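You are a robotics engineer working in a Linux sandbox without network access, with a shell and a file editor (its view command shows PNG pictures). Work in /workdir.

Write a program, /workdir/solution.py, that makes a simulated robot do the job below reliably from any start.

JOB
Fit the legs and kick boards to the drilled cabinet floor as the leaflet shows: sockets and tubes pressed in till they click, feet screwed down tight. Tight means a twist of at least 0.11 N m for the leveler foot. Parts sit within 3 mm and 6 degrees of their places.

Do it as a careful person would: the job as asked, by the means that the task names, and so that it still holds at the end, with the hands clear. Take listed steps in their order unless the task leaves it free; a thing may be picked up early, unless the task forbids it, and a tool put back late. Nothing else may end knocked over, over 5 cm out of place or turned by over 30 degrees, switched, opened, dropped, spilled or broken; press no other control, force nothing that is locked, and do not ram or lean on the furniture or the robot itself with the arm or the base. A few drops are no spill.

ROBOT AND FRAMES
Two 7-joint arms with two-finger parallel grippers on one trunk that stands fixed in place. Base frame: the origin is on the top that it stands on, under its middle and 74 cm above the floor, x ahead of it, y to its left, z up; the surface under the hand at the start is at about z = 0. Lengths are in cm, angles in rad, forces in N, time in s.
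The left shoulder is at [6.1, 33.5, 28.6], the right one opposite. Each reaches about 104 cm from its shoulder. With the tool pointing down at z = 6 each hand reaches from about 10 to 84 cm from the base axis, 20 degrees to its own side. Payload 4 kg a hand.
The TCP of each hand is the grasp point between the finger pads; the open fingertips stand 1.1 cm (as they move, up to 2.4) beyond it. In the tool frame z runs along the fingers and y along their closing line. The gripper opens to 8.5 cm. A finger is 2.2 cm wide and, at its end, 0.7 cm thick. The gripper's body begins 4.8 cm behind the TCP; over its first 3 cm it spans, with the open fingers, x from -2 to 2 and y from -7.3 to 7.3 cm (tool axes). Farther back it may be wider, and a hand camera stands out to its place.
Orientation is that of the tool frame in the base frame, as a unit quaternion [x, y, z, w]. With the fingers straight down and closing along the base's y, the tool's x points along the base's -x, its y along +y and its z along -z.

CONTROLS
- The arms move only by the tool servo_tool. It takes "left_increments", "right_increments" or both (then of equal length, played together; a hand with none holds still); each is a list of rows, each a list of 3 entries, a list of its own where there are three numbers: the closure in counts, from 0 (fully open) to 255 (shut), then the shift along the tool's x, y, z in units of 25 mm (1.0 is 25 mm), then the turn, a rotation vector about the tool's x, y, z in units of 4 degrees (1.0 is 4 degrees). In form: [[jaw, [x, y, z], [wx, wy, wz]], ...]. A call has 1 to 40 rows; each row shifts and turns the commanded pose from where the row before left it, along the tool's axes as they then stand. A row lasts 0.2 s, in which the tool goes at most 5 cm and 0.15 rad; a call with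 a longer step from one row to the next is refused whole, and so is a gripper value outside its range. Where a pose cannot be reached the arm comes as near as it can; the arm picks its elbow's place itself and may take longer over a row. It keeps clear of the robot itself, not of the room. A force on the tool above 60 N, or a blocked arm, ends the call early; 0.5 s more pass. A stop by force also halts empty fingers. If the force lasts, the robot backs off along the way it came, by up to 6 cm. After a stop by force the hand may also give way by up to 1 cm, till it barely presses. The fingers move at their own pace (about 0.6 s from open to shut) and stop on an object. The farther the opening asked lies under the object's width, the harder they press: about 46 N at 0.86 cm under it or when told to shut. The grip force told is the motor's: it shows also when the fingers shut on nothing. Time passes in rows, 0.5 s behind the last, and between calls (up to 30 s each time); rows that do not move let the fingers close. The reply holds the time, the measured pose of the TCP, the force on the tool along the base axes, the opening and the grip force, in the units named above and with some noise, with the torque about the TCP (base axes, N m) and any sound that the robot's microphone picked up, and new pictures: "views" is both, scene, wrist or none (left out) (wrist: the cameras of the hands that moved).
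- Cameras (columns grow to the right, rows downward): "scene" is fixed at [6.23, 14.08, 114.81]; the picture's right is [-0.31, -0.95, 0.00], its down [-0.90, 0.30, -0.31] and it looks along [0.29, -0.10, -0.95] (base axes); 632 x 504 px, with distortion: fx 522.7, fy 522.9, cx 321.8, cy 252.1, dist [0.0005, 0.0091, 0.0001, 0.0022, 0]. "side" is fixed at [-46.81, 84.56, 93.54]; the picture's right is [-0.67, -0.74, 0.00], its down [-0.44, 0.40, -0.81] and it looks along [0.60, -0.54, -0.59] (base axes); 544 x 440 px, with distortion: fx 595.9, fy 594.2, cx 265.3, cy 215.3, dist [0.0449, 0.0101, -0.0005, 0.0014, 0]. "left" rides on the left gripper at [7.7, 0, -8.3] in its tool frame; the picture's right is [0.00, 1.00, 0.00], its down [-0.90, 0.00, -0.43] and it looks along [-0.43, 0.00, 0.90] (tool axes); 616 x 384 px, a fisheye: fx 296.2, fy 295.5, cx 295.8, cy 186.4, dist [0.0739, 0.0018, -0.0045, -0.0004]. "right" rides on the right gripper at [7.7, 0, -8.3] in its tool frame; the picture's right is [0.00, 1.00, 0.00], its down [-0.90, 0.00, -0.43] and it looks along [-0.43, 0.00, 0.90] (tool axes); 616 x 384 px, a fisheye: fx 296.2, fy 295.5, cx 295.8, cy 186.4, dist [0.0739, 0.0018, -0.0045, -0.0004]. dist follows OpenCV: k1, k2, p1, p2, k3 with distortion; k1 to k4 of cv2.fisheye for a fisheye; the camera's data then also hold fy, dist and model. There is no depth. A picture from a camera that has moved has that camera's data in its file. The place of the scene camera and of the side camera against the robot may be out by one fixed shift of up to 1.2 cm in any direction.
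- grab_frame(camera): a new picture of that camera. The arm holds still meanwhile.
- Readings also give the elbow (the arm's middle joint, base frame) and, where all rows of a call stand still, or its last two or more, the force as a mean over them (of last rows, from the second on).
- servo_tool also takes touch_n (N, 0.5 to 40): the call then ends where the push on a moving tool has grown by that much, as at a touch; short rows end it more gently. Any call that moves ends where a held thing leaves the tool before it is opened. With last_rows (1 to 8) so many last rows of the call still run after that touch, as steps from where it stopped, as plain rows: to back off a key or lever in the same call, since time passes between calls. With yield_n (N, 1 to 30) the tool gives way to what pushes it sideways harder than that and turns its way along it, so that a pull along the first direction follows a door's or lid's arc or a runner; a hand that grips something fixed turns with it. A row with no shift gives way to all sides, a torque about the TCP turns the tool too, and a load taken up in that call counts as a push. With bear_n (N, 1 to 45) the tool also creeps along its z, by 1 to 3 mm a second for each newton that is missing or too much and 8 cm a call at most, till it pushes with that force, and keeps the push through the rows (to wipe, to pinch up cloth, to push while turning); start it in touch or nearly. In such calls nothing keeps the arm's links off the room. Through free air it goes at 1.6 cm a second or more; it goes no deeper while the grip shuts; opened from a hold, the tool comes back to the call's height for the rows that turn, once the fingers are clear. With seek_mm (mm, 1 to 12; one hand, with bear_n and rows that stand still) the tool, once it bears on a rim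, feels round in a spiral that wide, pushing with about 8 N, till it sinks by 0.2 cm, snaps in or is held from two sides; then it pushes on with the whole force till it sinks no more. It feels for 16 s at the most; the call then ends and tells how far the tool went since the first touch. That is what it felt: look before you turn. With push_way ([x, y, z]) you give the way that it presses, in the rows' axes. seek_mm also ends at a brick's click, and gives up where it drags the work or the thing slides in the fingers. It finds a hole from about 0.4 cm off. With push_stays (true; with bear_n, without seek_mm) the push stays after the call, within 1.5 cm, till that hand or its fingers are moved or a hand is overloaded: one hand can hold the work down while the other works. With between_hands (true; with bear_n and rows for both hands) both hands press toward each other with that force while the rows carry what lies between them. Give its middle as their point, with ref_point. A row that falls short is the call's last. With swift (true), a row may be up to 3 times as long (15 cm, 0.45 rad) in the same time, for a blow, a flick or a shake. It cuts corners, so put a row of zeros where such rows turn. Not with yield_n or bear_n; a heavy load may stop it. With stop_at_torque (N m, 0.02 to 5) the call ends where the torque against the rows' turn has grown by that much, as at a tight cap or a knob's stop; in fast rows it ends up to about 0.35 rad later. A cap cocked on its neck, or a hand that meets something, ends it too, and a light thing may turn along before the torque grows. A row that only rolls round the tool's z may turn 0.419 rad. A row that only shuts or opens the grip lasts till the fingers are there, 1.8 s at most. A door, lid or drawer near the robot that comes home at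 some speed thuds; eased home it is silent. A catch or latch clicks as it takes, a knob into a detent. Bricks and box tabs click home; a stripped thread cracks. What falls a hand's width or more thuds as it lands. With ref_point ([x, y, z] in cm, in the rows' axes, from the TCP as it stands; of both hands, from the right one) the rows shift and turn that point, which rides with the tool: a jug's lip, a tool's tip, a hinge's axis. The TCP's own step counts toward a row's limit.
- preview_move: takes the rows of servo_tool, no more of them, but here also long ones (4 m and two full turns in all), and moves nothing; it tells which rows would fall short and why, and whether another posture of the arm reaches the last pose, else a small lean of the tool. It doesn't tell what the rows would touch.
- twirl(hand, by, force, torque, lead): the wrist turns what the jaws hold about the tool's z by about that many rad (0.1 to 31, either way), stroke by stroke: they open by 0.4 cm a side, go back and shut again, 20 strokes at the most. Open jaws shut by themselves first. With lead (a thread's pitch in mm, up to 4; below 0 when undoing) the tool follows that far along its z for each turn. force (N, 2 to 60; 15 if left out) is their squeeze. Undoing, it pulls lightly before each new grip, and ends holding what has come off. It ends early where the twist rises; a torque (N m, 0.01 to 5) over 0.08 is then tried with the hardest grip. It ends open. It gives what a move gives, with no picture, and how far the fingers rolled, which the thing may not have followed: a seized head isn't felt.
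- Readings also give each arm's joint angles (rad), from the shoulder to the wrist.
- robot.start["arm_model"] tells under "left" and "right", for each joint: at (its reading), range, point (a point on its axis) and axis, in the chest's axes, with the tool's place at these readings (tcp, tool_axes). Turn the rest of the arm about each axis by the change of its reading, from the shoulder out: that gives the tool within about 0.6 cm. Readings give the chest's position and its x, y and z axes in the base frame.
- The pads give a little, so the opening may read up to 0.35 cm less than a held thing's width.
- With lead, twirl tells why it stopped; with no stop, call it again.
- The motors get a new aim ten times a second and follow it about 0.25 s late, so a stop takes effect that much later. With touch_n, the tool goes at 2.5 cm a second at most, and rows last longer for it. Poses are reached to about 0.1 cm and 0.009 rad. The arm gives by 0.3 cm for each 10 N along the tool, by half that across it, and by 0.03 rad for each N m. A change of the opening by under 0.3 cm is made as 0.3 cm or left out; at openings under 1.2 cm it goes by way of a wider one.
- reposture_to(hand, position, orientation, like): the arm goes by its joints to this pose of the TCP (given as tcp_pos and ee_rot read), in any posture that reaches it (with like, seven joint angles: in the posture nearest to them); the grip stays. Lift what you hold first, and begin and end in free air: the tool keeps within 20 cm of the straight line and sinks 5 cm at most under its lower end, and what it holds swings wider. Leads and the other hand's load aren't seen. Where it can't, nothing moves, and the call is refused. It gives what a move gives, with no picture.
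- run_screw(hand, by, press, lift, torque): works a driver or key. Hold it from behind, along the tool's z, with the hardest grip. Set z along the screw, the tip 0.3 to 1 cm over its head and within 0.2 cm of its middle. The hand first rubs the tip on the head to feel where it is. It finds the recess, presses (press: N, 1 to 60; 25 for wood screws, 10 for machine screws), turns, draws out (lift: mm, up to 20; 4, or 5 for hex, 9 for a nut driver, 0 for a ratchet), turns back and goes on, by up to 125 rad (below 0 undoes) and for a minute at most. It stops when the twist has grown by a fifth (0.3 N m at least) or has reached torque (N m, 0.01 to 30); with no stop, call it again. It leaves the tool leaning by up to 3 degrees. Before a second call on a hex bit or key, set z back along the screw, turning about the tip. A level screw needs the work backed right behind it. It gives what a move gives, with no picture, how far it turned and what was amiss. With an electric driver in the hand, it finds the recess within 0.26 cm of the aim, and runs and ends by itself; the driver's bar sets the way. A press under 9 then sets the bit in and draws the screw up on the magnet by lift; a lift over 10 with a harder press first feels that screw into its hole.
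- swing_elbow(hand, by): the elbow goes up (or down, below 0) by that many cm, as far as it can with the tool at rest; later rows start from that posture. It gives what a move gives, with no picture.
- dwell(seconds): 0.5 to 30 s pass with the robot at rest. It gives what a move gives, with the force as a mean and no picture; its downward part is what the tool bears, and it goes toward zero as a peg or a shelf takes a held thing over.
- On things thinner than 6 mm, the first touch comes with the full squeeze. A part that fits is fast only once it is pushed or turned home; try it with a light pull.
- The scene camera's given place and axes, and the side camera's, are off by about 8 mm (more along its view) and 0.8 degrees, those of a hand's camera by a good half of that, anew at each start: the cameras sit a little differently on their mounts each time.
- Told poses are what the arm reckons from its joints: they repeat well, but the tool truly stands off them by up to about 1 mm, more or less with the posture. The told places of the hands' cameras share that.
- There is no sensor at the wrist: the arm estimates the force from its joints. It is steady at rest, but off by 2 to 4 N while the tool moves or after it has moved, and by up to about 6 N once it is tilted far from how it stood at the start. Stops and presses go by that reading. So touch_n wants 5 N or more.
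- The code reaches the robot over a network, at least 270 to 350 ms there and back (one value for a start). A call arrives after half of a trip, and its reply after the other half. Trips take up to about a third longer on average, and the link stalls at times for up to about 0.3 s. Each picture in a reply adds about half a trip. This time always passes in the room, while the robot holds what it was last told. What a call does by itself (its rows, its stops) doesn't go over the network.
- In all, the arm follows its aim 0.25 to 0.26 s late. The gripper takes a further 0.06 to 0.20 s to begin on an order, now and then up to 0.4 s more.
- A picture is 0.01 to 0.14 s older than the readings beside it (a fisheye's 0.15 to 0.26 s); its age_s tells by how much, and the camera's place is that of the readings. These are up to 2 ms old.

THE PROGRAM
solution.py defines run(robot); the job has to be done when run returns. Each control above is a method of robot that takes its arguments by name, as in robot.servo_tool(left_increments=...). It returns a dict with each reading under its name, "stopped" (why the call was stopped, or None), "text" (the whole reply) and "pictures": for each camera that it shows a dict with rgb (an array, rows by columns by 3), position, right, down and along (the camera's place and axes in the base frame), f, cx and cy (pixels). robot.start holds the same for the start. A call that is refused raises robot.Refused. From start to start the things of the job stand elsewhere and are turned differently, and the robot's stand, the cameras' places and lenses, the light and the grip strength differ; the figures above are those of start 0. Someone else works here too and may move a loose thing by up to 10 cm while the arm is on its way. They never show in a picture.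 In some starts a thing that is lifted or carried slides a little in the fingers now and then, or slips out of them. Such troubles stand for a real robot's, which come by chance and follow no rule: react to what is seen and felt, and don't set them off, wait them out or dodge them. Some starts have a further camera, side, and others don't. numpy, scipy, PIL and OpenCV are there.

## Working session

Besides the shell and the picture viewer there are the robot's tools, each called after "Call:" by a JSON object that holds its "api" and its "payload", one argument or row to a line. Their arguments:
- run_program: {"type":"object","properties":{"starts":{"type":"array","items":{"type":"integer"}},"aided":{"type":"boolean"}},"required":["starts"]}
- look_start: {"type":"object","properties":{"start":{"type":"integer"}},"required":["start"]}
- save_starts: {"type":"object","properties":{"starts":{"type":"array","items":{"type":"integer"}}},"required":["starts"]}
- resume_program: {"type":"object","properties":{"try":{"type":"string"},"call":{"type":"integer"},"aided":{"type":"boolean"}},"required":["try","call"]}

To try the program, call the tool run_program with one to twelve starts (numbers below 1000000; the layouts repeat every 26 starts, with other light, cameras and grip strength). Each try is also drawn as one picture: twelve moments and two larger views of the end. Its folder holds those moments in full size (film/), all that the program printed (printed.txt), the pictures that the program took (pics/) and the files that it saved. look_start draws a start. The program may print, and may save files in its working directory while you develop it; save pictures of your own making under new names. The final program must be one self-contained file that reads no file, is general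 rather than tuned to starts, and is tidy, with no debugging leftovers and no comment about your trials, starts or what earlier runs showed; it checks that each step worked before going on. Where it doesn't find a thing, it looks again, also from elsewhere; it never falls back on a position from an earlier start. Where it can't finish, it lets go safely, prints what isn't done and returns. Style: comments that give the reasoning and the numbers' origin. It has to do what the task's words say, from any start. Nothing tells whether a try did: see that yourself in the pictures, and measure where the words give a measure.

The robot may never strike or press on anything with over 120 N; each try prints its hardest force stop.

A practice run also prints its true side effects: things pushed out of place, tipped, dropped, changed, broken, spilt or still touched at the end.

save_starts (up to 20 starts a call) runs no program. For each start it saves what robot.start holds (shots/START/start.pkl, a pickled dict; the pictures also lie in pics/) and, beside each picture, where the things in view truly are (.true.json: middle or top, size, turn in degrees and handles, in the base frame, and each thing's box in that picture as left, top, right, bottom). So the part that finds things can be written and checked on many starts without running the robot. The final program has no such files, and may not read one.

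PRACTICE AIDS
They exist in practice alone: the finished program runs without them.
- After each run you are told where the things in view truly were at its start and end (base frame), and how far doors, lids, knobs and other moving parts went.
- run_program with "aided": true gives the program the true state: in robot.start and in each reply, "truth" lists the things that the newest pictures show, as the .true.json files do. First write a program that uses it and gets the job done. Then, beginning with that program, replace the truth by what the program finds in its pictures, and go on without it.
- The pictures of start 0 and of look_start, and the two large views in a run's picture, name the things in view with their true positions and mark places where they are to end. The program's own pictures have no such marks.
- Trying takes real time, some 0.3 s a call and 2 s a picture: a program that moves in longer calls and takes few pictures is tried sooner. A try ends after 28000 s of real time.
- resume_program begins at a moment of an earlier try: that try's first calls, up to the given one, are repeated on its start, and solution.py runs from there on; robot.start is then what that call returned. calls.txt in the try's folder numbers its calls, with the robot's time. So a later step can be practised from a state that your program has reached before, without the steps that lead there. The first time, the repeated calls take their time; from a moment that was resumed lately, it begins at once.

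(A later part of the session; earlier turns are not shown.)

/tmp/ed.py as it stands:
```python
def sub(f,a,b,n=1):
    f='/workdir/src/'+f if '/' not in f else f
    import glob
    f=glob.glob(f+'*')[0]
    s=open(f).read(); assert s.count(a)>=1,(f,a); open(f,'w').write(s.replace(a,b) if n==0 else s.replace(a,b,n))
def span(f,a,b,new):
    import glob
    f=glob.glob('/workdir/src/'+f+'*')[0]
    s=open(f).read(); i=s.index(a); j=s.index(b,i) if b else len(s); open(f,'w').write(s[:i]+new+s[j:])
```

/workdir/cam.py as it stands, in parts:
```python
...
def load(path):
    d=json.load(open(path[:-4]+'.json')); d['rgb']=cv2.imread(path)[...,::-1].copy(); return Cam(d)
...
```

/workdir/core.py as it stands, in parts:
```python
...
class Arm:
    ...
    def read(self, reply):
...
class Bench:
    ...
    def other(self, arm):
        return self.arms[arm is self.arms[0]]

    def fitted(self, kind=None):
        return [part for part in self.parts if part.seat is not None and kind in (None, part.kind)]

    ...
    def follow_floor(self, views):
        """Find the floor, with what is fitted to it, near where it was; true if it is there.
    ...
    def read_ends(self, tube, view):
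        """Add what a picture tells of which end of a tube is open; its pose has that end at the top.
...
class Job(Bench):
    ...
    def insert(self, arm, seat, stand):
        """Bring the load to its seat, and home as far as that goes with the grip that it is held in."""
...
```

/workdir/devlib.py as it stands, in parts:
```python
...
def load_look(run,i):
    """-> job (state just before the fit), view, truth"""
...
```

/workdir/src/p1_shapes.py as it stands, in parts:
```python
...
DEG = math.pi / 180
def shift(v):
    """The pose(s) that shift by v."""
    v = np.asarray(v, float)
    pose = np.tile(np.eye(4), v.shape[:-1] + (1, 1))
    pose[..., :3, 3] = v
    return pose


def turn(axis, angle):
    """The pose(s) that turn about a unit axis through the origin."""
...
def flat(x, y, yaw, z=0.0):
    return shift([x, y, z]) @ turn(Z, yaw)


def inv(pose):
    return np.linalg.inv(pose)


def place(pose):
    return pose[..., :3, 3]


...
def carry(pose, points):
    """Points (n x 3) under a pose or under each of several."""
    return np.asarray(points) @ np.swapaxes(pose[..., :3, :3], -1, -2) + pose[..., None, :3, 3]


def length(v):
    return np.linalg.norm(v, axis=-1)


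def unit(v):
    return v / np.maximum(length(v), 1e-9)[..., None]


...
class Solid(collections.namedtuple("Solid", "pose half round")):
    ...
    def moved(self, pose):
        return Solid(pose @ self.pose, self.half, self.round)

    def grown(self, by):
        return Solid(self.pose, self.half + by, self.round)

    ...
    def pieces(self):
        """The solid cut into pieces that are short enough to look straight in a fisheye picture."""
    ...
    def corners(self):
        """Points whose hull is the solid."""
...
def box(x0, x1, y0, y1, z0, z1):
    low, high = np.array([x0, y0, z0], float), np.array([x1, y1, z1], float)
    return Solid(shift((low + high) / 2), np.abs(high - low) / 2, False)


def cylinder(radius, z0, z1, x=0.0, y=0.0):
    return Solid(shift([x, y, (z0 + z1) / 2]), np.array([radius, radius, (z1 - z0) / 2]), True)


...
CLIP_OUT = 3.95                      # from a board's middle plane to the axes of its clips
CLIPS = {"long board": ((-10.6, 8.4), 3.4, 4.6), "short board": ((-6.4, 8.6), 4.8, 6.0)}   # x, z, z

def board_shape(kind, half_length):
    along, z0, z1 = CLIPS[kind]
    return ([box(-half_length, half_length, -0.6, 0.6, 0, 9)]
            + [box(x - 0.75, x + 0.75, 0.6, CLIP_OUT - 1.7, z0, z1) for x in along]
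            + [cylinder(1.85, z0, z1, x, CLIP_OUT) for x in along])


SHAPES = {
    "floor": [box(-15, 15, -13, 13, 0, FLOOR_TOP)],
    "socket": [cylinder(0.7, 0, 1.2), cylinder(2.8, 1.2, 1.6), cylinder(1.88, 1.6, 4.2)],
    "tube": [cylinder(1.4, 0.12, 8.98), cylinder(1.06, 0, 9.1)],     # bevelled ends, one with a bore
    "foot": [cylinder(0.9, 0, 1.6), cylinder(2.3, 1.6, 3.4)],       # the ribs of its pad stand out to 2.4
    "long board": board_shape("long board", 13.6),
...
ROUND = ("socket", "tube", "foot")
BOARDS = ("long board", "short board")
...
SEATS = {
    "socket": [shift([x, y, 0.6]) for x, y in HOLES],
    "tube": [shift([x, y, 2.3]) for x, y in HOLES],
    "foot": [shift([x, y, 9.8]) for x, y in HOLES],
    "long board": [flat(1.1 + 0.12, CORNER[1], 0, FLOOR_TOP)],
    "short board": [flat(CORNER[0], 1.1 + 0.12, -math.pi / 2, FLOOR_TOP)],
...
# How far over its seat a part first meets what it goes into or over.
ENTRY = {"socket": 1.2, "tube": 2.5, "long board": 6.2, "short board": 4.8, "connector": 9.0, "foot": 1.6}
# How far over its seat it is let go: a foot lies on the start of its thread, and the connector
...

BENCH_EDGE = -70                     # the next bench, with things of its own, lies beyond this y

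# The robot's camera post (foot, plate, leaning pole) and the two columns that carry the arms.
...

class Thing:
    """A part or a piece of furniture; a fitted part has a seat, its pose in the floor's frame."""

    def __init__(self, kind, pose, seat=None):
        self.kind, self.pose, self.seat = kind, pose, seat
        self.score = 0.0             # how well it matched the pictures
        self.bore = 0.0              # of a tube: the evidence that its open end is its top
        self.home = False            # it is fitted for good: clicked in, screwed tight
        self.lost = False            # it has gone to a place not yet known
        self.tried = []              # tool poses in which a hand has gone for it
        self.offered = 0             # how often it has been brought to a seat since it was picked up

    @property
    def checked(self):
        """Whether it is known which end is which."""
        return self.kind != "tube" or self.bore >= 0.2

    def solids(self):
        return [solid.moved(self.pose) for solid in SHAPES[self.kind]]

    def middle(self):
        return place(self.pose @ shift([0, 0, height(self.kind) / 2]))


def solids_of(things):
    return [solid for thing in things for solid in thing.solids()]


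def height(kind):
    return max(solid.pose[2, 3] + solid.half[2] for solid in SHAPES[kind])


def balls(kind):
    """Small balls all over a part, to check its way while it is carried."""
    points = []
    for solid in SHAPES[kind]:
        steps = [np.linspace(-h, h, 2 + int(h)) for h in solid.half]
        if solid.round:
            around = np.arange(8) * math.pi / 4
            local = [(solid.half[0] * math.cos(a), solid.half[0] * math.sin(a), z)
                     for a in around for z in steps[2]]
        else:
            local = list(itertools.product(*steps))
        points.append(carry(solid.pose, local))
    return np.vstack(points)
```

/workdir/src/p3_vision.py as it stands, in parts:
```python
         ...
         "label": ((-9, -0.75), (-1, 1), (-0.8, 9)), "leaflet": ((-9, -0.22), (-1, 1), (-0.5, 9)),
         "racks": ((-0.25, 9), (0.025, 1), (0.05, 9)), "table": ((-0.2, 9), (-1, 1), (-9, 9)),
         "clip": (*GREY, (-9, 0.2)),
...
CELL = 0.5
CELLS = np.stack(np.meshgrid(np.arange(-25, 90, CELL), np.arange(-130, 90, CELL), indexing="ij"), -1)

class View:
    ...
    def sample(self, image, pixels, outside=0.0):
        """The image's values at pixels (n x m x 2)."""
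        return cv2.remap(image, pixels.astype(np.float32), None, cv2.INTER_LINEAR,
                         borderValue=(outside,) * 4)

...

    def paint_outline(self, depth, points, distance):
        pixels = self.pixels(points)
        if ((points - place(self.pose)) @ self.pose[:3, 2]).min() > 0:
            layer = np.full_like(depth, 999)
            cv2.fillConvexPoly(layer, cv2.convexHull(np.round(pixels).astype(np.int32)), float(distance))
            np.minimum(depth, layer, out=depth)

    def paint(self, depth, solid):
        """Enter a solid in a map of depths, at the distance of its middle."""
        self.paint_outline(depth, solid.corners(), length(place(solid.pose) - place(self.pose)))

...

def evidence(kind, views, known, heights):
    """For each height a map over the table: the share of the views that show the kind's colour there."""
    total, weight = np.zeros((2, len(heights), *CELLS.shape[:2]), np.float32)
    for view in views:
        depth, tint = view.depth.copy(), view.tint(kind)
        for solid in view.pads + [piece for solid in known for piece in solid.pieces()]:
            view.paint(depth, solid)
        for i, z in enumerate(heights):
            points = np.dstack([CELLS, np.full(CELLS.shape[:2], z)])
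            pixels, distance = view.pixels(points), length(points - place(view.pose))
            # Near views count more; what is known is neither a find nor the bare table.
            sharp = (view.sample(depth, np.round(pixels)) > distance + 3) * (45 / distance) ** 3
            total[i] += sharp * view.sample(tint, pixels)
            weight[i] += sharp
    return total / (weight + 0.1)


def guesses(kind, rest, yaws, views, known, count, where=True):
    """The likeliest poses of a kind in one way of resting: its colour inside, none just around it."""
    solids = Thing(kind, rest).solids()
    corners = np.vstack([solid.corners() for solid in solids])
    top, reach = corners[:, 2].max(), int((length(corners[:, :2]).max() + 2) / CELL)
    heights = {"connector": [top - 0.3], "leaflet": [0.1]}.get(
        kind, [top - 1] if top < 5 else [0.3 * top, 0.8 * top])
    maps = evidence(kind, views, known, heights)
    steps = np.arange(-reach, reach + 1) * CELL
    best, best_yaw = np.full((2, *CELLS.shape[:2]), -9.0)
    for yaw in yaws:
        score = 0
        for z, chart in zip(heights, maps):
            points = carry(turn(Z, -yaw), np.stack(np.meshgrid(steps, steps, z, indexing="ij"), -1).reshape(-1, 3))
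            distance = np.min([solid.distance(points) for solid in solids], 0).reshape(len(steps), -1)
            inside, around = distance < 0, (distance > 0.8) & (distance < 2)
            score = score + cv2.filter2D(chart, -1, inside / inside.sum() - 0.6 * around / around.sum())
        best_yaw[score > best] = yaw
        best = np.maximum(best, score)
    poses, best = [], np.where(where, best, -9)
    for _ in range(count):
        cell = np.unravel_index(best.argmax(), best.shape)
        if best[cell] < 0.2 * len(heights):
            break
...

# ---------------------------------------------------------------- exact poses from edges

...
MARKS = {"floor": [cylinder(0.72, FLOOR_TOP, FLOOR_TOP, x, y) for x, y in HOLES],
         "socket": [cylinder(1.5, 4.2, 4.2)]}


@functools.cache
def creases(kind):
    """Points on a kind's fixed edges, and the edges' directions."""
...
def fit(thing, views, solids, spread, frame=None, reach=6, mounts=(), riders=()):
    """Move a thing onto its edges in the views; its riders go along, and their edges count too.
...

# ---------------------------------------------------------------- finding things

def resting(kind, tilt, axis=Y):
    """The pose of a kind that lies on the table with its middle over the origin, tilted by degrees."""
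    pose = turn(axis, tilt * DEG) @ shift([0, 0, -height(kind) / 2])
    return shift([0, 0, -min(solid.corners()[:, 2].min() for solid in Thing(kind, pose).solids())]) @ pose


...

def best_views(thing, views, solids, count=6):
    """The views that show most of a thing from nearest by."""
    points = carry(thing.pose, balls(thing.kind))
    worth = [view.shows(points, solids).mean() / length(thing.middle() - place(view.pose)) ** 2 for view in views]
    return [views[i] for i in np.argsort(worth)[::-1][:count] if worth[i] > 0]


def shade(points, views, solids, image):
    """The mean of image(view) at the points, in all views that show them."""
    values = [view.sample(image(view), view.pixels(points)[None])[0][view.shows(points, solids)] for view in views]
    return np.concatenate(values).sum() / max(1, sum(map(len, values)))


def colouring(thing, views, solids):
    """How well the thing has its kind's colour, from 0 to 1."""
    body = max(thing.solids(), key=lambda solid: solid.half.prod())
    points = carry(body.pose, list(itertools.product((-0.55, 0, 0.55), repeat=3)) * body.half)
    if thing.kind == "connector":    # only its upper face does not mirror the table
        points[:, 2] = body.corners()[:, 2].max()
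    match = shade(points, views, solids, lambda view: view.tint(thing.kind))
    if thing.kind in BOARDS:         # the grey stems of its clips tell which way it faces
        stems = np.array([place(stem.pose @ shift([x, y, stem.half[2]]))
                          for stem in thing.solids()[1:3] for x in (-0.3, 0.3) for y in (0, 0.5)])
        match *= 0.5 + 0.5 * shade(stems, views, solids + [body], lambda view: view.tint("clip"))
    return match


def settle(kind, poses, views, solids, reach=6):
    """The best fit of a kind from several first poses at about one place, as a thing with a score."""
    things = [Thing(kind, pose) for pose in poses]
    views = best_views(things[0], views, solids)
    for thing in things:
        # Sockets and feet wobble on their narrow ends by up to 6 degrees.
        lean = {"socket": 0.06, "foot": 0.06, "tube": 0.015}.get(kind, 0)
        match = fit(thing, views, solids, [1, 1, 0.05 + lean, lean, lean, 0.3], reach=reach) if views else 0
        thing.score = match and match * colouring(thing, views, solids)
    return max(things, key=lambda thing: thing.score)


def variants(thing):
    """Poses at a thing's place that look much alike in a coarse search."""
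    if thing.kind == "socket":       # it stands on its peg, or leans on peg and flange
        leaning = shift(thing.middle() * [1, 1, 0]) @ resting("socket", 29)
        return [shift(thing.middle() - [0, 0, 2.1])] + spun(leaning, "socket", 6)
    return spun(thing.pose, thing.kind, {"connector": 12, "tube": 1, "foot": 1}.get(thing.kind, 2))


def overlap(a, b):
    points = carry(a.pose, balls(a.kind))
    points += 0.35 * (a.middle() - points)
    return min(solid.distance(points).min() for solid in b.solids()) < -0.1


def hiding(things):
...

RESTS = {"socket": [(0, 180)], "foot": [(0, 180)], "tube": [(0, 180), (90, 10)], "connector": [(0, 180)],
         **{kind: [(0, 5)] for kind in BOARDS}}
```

```bash
cd /workdir && cp -r src src_016 && cat dev/ed.py && python3 - <<'E'
exec(open('/workdir/dev/ed.py').read())
sub('p1','''CLIPS = {"long board": ((-10.6, 8.4), 3.4, 4.6), "short board": ((-6.4, 8.6), 4.8, 6.0)}   # x, z, z''',
'''CLIPS = {"long board": ((-10.6, 8.4), 3.4, 4.8), "short board": ((-6.4, 8.6), 5.2, 6.6)}   # x, z, z''')
sub('p1','''[box(x - 0.75, x + 0.75, 0.6, CLIP_OUT - 1.7, z0, z1) for x in along]
            + [cylinder(1.85, z0, z1, x, CLIP_OUT) for x in along])''','''[box(x - 0.7, x + 0.7, 0.6, CLIP_OUT - 1.7, z0, z1) for x in along]
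            + [cylinder(1.8, z0, z1, x, CLIP_OUT) for x in along])''')
sub('p1','"short board": 4.8, "connector"','"short board": 4.4, "connector"')
sub('p1','''BENCH_EDGE = -70                     # the next bench, with things of its own, lies beyond this y
''','''# The racks are fixed to the table. In their frame: the table's outline, the low holders for the boards
# and the connector, and the next bench with its own things and leaflet.
TABLE = np.array([(-42, -30), (18, -30), (38, -10), (38, 70), (18, 90), (-42, 90)])
FIXTURES = ([box(x - 1.5, x + 1.5, y - 1.9, y + 1.9, 0, 1.6) for x in (-9.5, 9.5) for y in (59.8, 69.3)]
            + [box(-16.3, -15.6, 50.3, 54.5, 0, 1.1), box(-16.3, -12.3, 53.8, 54.5, 0, 1.1)]
            + [box(-60, 30, -130, -35, 0, 8), box(-12, 18, -130, -42, 0, 29)])
''')
span('p1','class Thing:','def solids_of','''class Thing:
    """A part or a piece of furniture; a fitted part has a seat, its pose in the floor's frame."""

    def __init__(self, kind, pose, seat=None):
        self.kind, self.pose, self.seat = kind, pose, seat
        self.score = 0.0             # how well it matched the pictures
        self.bore = 0.0              # of a tube: the evidence that its open end is its top
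        self.home = False            # it is fitted for good: clicked in, screwed tight
        self.lost = False            # it has gone to a place not yet known
        self.tried = []              # tool poses in which a hand has gone for it
        self.offered = 0             # how often it has been brought to a seat since it was picked up

    def solids(self):
        return [solid.moved(self.pose) for solid in SHAPES[self.kind]]

    def body(self):
        return max(self.solids(), key=lambda solid: solid.half.prod())

    def points(self):
        return carry(self.pose, balls(self.kind))

    def middle(self):
        return place(self.pose @ shift([0, 0, height(self.kind) / 2]))

    def lowest(self):
        """The height of its lowest point; a board's clips are open and never reach under its edge."""
        return min(solid.corners()[:, 2].min() for solid in ([self.body()] if self.kind in BOARDS else self.solids()))

    def tilt(self):
        """In degrees from upright."""
        return math.acos(np.clip(self.pose[2, 2], -1, 1)) / DEG


''')
sub('p1','''def balls(kind):''','''@functools.cache
def balls(kind):''')
s=open('/workdir/src/p1_shapes.py').read()
s+='''

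def resting(kind, tilt, roll=0):
    """The pose of a kind that lies on the table with its middle over the origin, tilted by degrees."""
    pose = turn(X if kind in BOARDS else Y, tilt * DEG) @ turn(Z, roll * DEG) @ shift([0, 0, -height(kind) / 2])
    return shift(-Thing(kind, pose).lowest() * Z) @ pose


def spun(pose, kind, count):
    """A pose turned about the upright through the thing's middle, in `count` equal steps."""
    middle = shift(Thing(kind, pose).middle())
    return list(middle @ turn(Z, np.arange(count) * 2 * math.pi / count) @ inv(middle) @ pose)


# The tilts at which a kind can lie still, as follows from its shape: a socket also on peg and flange, on
# flange and collar, or on its head; a foot on stem and pad, on its rim, or on its sole; a board on its
# clips or on its face. The connector is the same with its ends exchanged.
RESTS = {"socket": (0, 29, 109.5, 180), "foot": (0, 49, 90, 180), "tube": (0, 90), "connector": (0, 90),
         "long board": (0, -36, 90), "short board": (0, -48, 90)}
END_OVER = {"tube": shift([0, 0, 9.1]) @ turn(Y, math.pi), "connector": shift([0, 0, 9]) @ turn(unit(X + Y), math.pi)}
'''
open('/workdir/src/p1_shapes.py','w').write(s)

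sub('p3','''CELLS = np.stack(np.meshgrid(np.arange(-25, 90, CELL), np.arange(-130, 90, CELL), indexing="ij"), -1)''',
'''CELLS = np.stack(np.meshgrid(np.arange(-30, 90, CELL), np.arange(-90, 90, CELL), indexing="ij"), -1)''')
sub('p3',''' "table": ((-0.2, 9), (-1, 1), (-9, 9)),''',''' "table": ((-0.2, 9), (-1, 1), (-9, 9)),''')
span('p3','def evidence(','# ---------------------------------------------------------------- exact poses','''def evidence(kind, views, known, heights):
    """For each height a map over the table: the share of the views that show the kind's colour there."""
    total, weight = np.zeros((2, len(heights), *CELLS.shape[:2]), np.float32)
    for view in views:
        depth, tint = view.depth.copy(), view.tint(kind)
        for solid in view.pads + [piece for thing in known if thing.kind not in ("floor", "racks")
                                  for solid in thing.solids() for piece in solid.pieces()]:
            view.paint(depth, solid)
        for floor in [thing for thing in known if thing.kind == "floor"]:
            tint = tint * view.unlike(floor)
        for i, z in enumerate(heights):
            points = np.dstack([CELLS, np.full(CELLS.shape[:2], z)])
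            pixels, distance = view.pixels(points), length(points - place(view.pose))
            # Near views count more; what is known is neither a find nor the bare table.
            sharp = (view.sample(depth, np.round(pixels)) > distance + 3) * (45 / distance) ** 3
            total[i] += sharp * view.sample(tint, pixels)
            weight[i] += sharp
    return total / (weight + 0.1)


def guesses(kind, rest, yaws, views, known, count, where=True):
    """The likeliest poses of a kind in one way of resting: its colour inside, none just around it."""
    thing = Thing(kind, rest)
    solids, top = thing.solids(), thing.body().corners()[:, 2].max()
    reach = int((max(length(solid.corners()[:, :2]).max() for solid in solids) + 2) / CELL)
    if kind == "leaflet":            # by its stand
        heights = [0.1]
    elif top < 5:
        heights = [max(top - 1, top / 2)]
    else:                            # the connector's sides mirror the table
        heights = [top - 0.3] if kind == "connector" else [0.3 * top, 0.8 * top]
    maps = evidence(kind, views, known, heights)
    steps = np.arange(-reach, reach + 1) * CELL
    best, best_yaw = np.full((2, *CELLS.shape[:2]), -9.0)
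    for yaw in yaws:
        score = 0
        for z, chart in zip(heights, maps):
            points = carry(turn(Z, -yaw), np.stack(np.meshgrid(steps, steps, z, indexing="ij"), -1).reshape(-1, 3))
            distance = np.min([solid.distance(points) for solid in solids], 0).reshape(len(steps), -1)
            inside, around = distance < 0, (distance > 0.8) & (distance < 2)
            score = score + cv2.filter2D(chart, -1, inside / inside.sum() - 0.6 * around / around.sum())
        best_yaw[score > best] = yaw
        best = np.maximum(best, score)
    poses, best = [], np.where(where, best, -9)
    for _ in range(count):
        cell = np.unravel_index(best.argmax(), best.shape)
        if best[cell] < 0.2 * len(heights):
            break
        poses.append(flat(*CELLS[cell], best_yaw[cell]) @ rest)
        best[length(CELLS - CELLS[cell]) < max(3, 0.4 * reach * CELL)] = -9
    return poses


''')
sub('p3','''    def paint_outline(self''','''    def unlike(self, floor):
        """A mask without the pixels that show the bare cabinet floor, which is as colourless as the parts."""
        depth = np.full_like(self.depth, 999)
        for piece in floor.body().grown(0.15).pieces():
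            self.paint(depth, piece)
        there = (depth < 999) & (self.depth == 999)
        return ~there | (np.abs(self.light - np.median(self.light[there])) > 0.2) if there.any() else ~there

    def paint_outline(self''')
sub('p3','''         "socket": [cylinder(1.5, 4.2, 4.2)]}''','''         "socket": [cylinder(1.5, 4.2, 4.2)],
         **{kind: [cylinder(1.5, top, top, x, CLIP_OUT) for x in along] for kind, (along, _, top) in CLIPS.items()}}''')
span('p3','def resting(','def best_views','')
span('p3','def colouring(','RESTS = {"socket": [(0, 180)]','''def colouring(thing, views, solids):
    """How well the thing has its kind's colour, from 0 to 1."""
    body = thing.body()
    points = carry(body.pose, list(itertools.product((-0.55, 0, 0.55), repeat=3)) * body.half)
    if thing.kind == "connector":    # only its upper face does not mirror the table
        points[:, 2] = body.corners()[:, 2].max()
    match = shade(points, views, solids, lambda view: view.tint(thing.kind))
    if thing.kind in BOARDS:         # the grey stems of its clips tell which way it faces
        stems = np.array([place(stem.pose @ shift([x, y, stem.half[2]]))
                          for stem in thing.solids()[1:3] for x in (-0.3, 0.3) for y in (0, 0.5)])
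        match *= 0.5 + 0.5 * shade(stems, views, solids + [body], lambda view: view.tint("clip"))
    return match


def settle(kind, poses, views, solids, reach=6, lean=None):
    """The best fit of a kind from several first poses at about one place, as a thing with a score."""
    things = [Thing(kind, pose) for pose in poses]
    views = best_views(things[0], views, solids)
    # Sockets and feet wobble on their narrow ends by up to 6 degrees.
    lean = lean or {"socket": 0.06, "foot": 0.06, "tube": 0.015}.get(kind, 0)
    for thing in things if views else ():
        match = fit(thing, views, solids, [1, 1, 0.05 + lean * (1 + 8 * lean), lean, lean, 0.3], reach=reach)
        thing.score = match * colouring(thing, views, solids) * (thing.lowest() > -0.5)
    return max(things, key=lambda thing: thing.score)


def variants(thing, fallen):
    """Poses at a thing's place that look much alike in a coarse search."""
    kind = thing.kind
    if kind in ("socket", "foot"):
        ground = shift([*thing.middle()[:2], thing.lowest() * (thing.lowest() > 0.6)])
        return [pose for tilt in RESTS[kind][:None if fallen else 2]
                for pose in spun(ground @ resting(kind, tilt), kind, 6 if tilt % 180 else 1)]
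    if kind == "connector":          # turned about the middle of its outline
        angles = np.arange(0, 360, 30 if thing.tilt() < 45 else 90) * DEG
        return list(thing.pose @ shift([0.4, 0.4, 0]) @ turn(Z, angles) @ shift([-0.4, -0.4, 0]))
    return spun(thing.pose, kind, 2 if kind in BOARDS else 1)


def resolve(thing, views, solids, fallen, reach=6):
    """The best of a first fit and its variants; one that has fallen may also lean on something."""
    if thing.score < SURE:
        thing = max(thing, settle(thing.kind, variants(thing, fallen), views, solids, reach), key=lambda t: t.score)
    if thing.score < SURE and fallen and len(views) > 1:
        leaning = settle(thing.kind, [thing.pose], views, solids, 10, 0.25)
        thing = leaning if leaning.score > thing.score + 0.1 else thing
    return thing


def overlap(a, b):
    points = a.points() + 0.35 * (a.middle() - a.points())
    return min(solid.distance(points).min() for solid in b.solids()) < -0.1


def hiding(things):
    """Solids that hide what lies behind the things, but not the edges of what touches them."""
    return [solid.grown(-min(0.1, solid.half.min() / 2)) for solid in solids_of(things)]


def candidates(kind, views, known, where, count, fallen):
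    """First fits of a kind wherever its colour shows: on the table, or on the racks or the cabinet floor."""
    solids, supports = hiding(known), solids_of(thing for thing in known if thing.kind in ("floor", "racks"))
    # Sockets and feet look much the same in all their rests. Only tubes lie on their sides unless they fell.
    for tilt in RESTS[kind][:None if kind == "tube" or fallen and kind not in ROUND else 1]:
        yaws = np.arange(0, 180 if kind not in BOARDS or tilt >= 0 else 360, 5 if kind in BOARDS else 10 if tilt else 180)
        for pose in guesses(kind, resting(kind, tilt), yaws * DEG, views, known, count, where):
            under = Thing(kind, pose).points() * [1, 1, 0] + Z
            tops = [2 * solid.half[2] for solid in supports if solid.distance(under).min() < -0.3]
            poses = [pose] + [shift(max(tops) * Z) @ pose] * bool(tops and fallen)
            yield settle(kind, poses, views, solids, 6 if kind in ROUND else 10)


def search(kinds, views, known, where, fallen, hints=(), doubt=lambda thing: 0):
    """The best new things for a list of kinds (one each), of which none stands in another.

    Hints are things that may be there, and doubt(thing) is taken off a score in choosing among finds.
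    """
    solids, found = hiding(known), []
    for kind in sorted(set(kinds)):
        firsts = [settle(kind, [hint.pose], views, solids) for hint in hints if hint.kind == kind]
        firsts += candidates(kind, views, known, where, 2 * kinds.count(kind) + 6, fallen)
        firsts.sort(key=lambda thing: doubt(thing) - thing.score)
        found += [resolve(thing, views, solids, fallen) for thing in firsts[:kinds.count(kind) + 5] if thing.score > 0.08]
    chosen, wanted = [], list(kinds)
    for thing in sorted(found, key=lambda thing: doubt(thing) - thing.score):
        others = chosen + [other for other in known if other.kind in SEATS and other.seat is None]
        if thing.kind in wanted and thing.score > LIKELY and not any(overlap(thing, other) for other in others):
            chosen.append(thing)
            wanted.remove(thing.kind)
    if chosen and wanted:            # what stands close beside a find shows better once that is known
        chosen += search(wanted, views, known + chosen, where, fallen, hints, doubt)
    return chosen


''')
s=open('/workdir/src/p3_vision.py').read()
s=s[:s.index('RESTS = {"socket": [(0, 180)]')].rstrip()+'\n'
s=s.replace('''# ---------------------------------------------------------------- finding things
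''','''# ---------------------------------------------------------------- finding things

# Scores: a part in its true pose gets 0.4 to 0.85 (the shiny connector from 0.3), one in a wrong pose
# up to 0.5, and a stain, hole or shadow mostly under 0.25.
LIKELY, SURE = 0.25, 0.55

''')
open('/workdir/src/p3_vision.py','w').write(s)
E
sed -n '/finding things/,/^def shade/p' src/p3_vision.py
```

```text
def sub(f,a,b,n=1):
    f='/workdir/src/'+f if '/' not in f else f
    import glob
    f=glob.glob(f+'*')[0]
    s=open(f).read(); assert s.count(a)>=1,(f,a); open(f,'w').write(s.replace(a,b) if n==0 else s.replace(a,b,n))
def span(f,a,b,new):
    import glob
    f=glob.glob('/workdir/src/'+f+'*')[0]
    s=open(f).read(); i=s.index(a); j=s.index(b,i) if b else len(s); open(f,'w').write(s[:i]+new+s[j:])
# ---------------------------------------------------------------- finding things

# Scores: a part in its true pose gets 0.4 to 0.85 (the shiny connector from 0.3), one in a wrong pose
# up to 0.5, and a stain, hole or shadow mostly under 0.25.
LIKELY, SURE = 0.25, 0.55


def best_views(thing, views, solids, count=6):
    """The views that show most of a thing from nearest by."""
    points = carry(thing.pose, balls(thing.kind))
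    worth = [view.shows(points, solids).mean() / length(thing.middle() - place(view.pose)) ** 2 for view in views]
    return [views[i] for i in np.argsort(worth)[::-1][:count] if worth[i] > 0]


def shade(points, views, solids, image):
```

```bash
cd /workdir && grep -n 'ends \|load tube\|SETBACK\|plan ' runs/016_start11/log.txt | sed 's/  */ /g' | cut -c1-170 | sed -n 1,44p; cat > /tmp/b.py <<'E'
import sys; sys.path.insert(0,'/workdir')
from devlib import *
# end readings on fitted tubes, in looks right after insertion
R=[]
for f in sorted(glob.glob('runs/016_start[1-6]/look*.pkl')+glob.glob('runs/016_start[12][148]/look*.pkl')):
    L=pickle.load(open(f,'rb')); job=pickle.loads(L['state']); eye=np.array(L['picture']['position'])
    if not job.fitted('tube') or job.fitted('long board') or any(a.load for a in job.arms): continue
    t=job.fitted('tube')[-1]
    if length(eye-place(t.pose)-9.1*Z)>24: continue
    job,v,T=load_look(f.split('/')[1],int(f[-7:-4])); job.follow_floor([v]); t=min(job.fitted('tube'),key=lambda p:length(p.middle()-t.middle()))
    t.bore=0; job.read_ends(t,v); R.append(round(t.bore*np.sign(t.pose[2,2]),2))
print(np.array(R))
E
python3 /tmp/b.py
```

```text
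40: ends 0.00 -> 0.01 [ 46.19 -38.45 1.4 ] [0.25 0.97 0.01]
63: plan right cost 1.2 grip 0.0 [ 40.41 -29.58 2.29] -> [35.98 0.62 2.7 ] seat z [ 0.01 -0.01 -1. ] [ 0. 0. -1.] open 6.300000000000001 5.1
90: plan left cost 1.6 grip 0.0 [ 31.81 -29.59 2.34] -> [ 36.81 -18.41 2.71] seat z [-0. -0.02 -1. ] [-0. -0. -1.] open 6.300000000000001 5.1
121: plan left cost 0.5 grip 0.0 [ -8.88 -16.27 2.16] -> [ 21.73 -18.97 2.66] seat z [ 0.07 0.02 -1. ] [ 0. -0. -1.] open 6.300000000000001 5.1
124: !! SETBACK the left arm finds no free way
153: plan left cost 0.7 grip 0.0 [ -8.63 -16.24 2.13] -> [ 21.73 -18.97 2.66] seat z [ 0. -0.01 -1. ] [ 0. -0. -1.] open 6.300000000000001 5.1
181: plan left cost 1.3 grip 0.0 [ 20.71 -32.67 2.25] -> [20.89 0. 2.66] seat z [-0.01 0.08 -1. ] [ 0. -0. -1.] open 6.300000000000001 5.1
214: ends 0.00 -> 0.12 [ 15.51 -59.32 1.44] [-0.66 0.75 -0.01]
221: ends 0.12 -> 0.23 [ 15.46 -59.28 1.4 ] [-0.66 0.75 -0.01]
227: ends 0.00 -> 0.12 [ 1.56 -16.6 1.38] [ 0.6 -0.8 0.01]
231: ends 0.12 -> 0.22 [ 1.51 -16.59 1.37] [ 0.6 -0.8 0.02]
237: ends 0.01 -> 0.12 [ 46.12 -38.68 1.4 ] [0.25 0.97 0.01]
242: ends 0.12 -> 0.22 [ 46.17 -38.46 1.4 ] [0.25 0.97 0.02]
246: ends 0.00 -> 0.06 [ 2.99 -43.47 1.4 ] [-0.68 0.74 -0. ]
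254: ends 0.06 -> 0.13 [ 2.93 -43.44 1.38] [-0.67 0.74 -0.02]
257: plan right cost 6.7 grip 0.5 [ 15.46 -59.28 1.4 ] -> [28.74 -9.16 3.2 ] STAGE z [-0.17 0.19 -0.97] [ 0.18 -0.18 -0.97] open 5.4 4.199999999999999
271: ends 0.23 -> 0.40 [28.8 -9.25 7.18] [-0.71 0.71 -0. ]
272: load tube [28.8 -9.25 7.18] tilt 90.2 sc 0.56 ERR [-0. 0.05 -0.02] ttilt 90 change [1.48 0.04 2.62] [ -0.2 179.7 -0.1]
281: ends 0.13 -> 0.19 [ 2.93 -43.41 1.37] [-0.68 0.74 -0.02]
289: ends 0.19 -> 0.25 [ 2.91 -43.41 1.37] [-0.67 0.74 -0.03]
292: plan right cost 3.0 grip 0.5 [28.73 -9.07 3.26] -> [ 36.63 -18.33 6.86] seat z [ 0.35 -0.36 -0.86] [-0.26 0.83 -0.5 ] open 5.4 4.199999999999999
309: load tube [ 36.65 -18.39 11.21] tilt 0.3 sc 0.73 ERR [ 0.05 -0.19 -0.09] ttilt 180 change [ 0.14 -0.01 -0.03] [-0. 0.1 0.1]
319: !! SETBACK a tube does not click
348: load tube [ 21.86 -19.1 11.91] tilt 3.1 sc 0.36 ERR [ 0.26 -0.2 -1.19] ttilt 178 change [-0.56 -0.02 -0.41] [-0. 3.1 0.1]
357: !! SETBACK a tube does not click
387: load tube [-9.25 11.24 5.99] tilt 80.7 sc 0.19 ERR [-0.45 -0.16 0.49] ttilt 87 change [-0.42 0.08 -0.51] [-0.3 -7.9 0.3]
395: plan right cost 1.9 grip 0.5 [-10.02 11.05 2.63] -> [ 36.73 -18.42 6.87] seat z [-0.67 -0.17 -0.73] [-0.33 -0.63 -0.71] open 5.4 4.199999999999999
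410: load tube [ 36.66 -18.42 11.29] tilt 0.4 sc 0.48 ERR [ 0.56 1.08 -0.11] ttilt 178 change [ 0.09 -0.02 0.03] [ 0.1 -0.1 -0.1]
416: load tube [ 36.24 -19.42 10.2 ] tilt 2.5 sc 0.57 ERR [0.14 0.08 0.1 ] ttilt 178 change [-0.99 0.1 0.71] [-0.3 2.3 -0.1]
422: !! SETBACK a tube has slipped out of the fingers
452: ends 0.00 -> 0.10 [ 36.09 -84.61 1.41] [-1. 0. -0.]
458: !! SETBACK a tube is not where it was
485: !! SETBACK a tube is not where it was
513: !! SETBACK a tube is not where it was
537: !! SETBACK a tube is not where it was
559: plan left cost 6.6 grip 0.5 [ 1.6 -16.65 1.37] -> [28.83 -9.16 3.25] STAGE z [ 0. -0.01 -1. ] [-0. -0. -1.] open 5.4 4.199999999999999
575: load tube [28.75 -9.11 7.24] tilt 89.9 sc 0.63 ERR [ 0.05 -0.01 -0.06] ttilt 90 change [ 0.12 -0.02 0. ] [ 0. -0. 0.6]
583: plan right cost 2.4 grip 0.5 [28.85 -9.18 3.18] -> [ 36.68 -18.38 6.89] seat z [-0.5 0.5 -0.71] [-0.16 -0.69 -0.71] open 5.4 4.199999999999999
595: !! SETBACK the hand met something on its way to a tube
621: plan right cost 2.4 grip 0.5 [28.69 -9.37 3.28] -> [ 36.11 -19.28 6.85] seat z [-0.36 0.36 -0.86] [-0.23 0.84 -0.5 ] open 5.4 4.199999999999999
636: load tube [ 35.67 -18.85 11.81] tilt 0.6 sc 0.53 ERR [ 0.07 -0.15 -0.09] ttilt 2 change [ 0.07 -0.03 -0.01] [-0. 0. 0.1]
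643: load tube [ 37.16 -19.06 12.44] tilt 2.0 sc 0.47 ERR [ 0.16 -0.26 -0.06] ttilt 5 change [ 0.01 -0.02 -0.18] [-0.1 1. 0.2]
650: load tube [ 38.17 -19.08 12.44] tilt 3.1 sc 0.51 ERR [ 0.17 -0.28 -0.06] ttilt 6 change [-0.02 -0.03 -0.02] [ 0. -0.1 0. ]
657: load tube [ 39.33 -19.07 12.3 ] tilt 2.7 sc 0.50 ERR [ 0.13 -0.27 0. ] ttilt 6 change [ 0.01 0.02 -0. ] [-0. -0. 0.]
[0.  0.  0.  0.  0.  0.4 0.  0.  0.  0.  0.  0.  0.4 0.  0.4 0.  0.  0.  0.4 0.  0.4 0.  0.  0.4 0.4 0.4 0.  0.  0.4 0.  0.4 0.  0.4 0. ]
```

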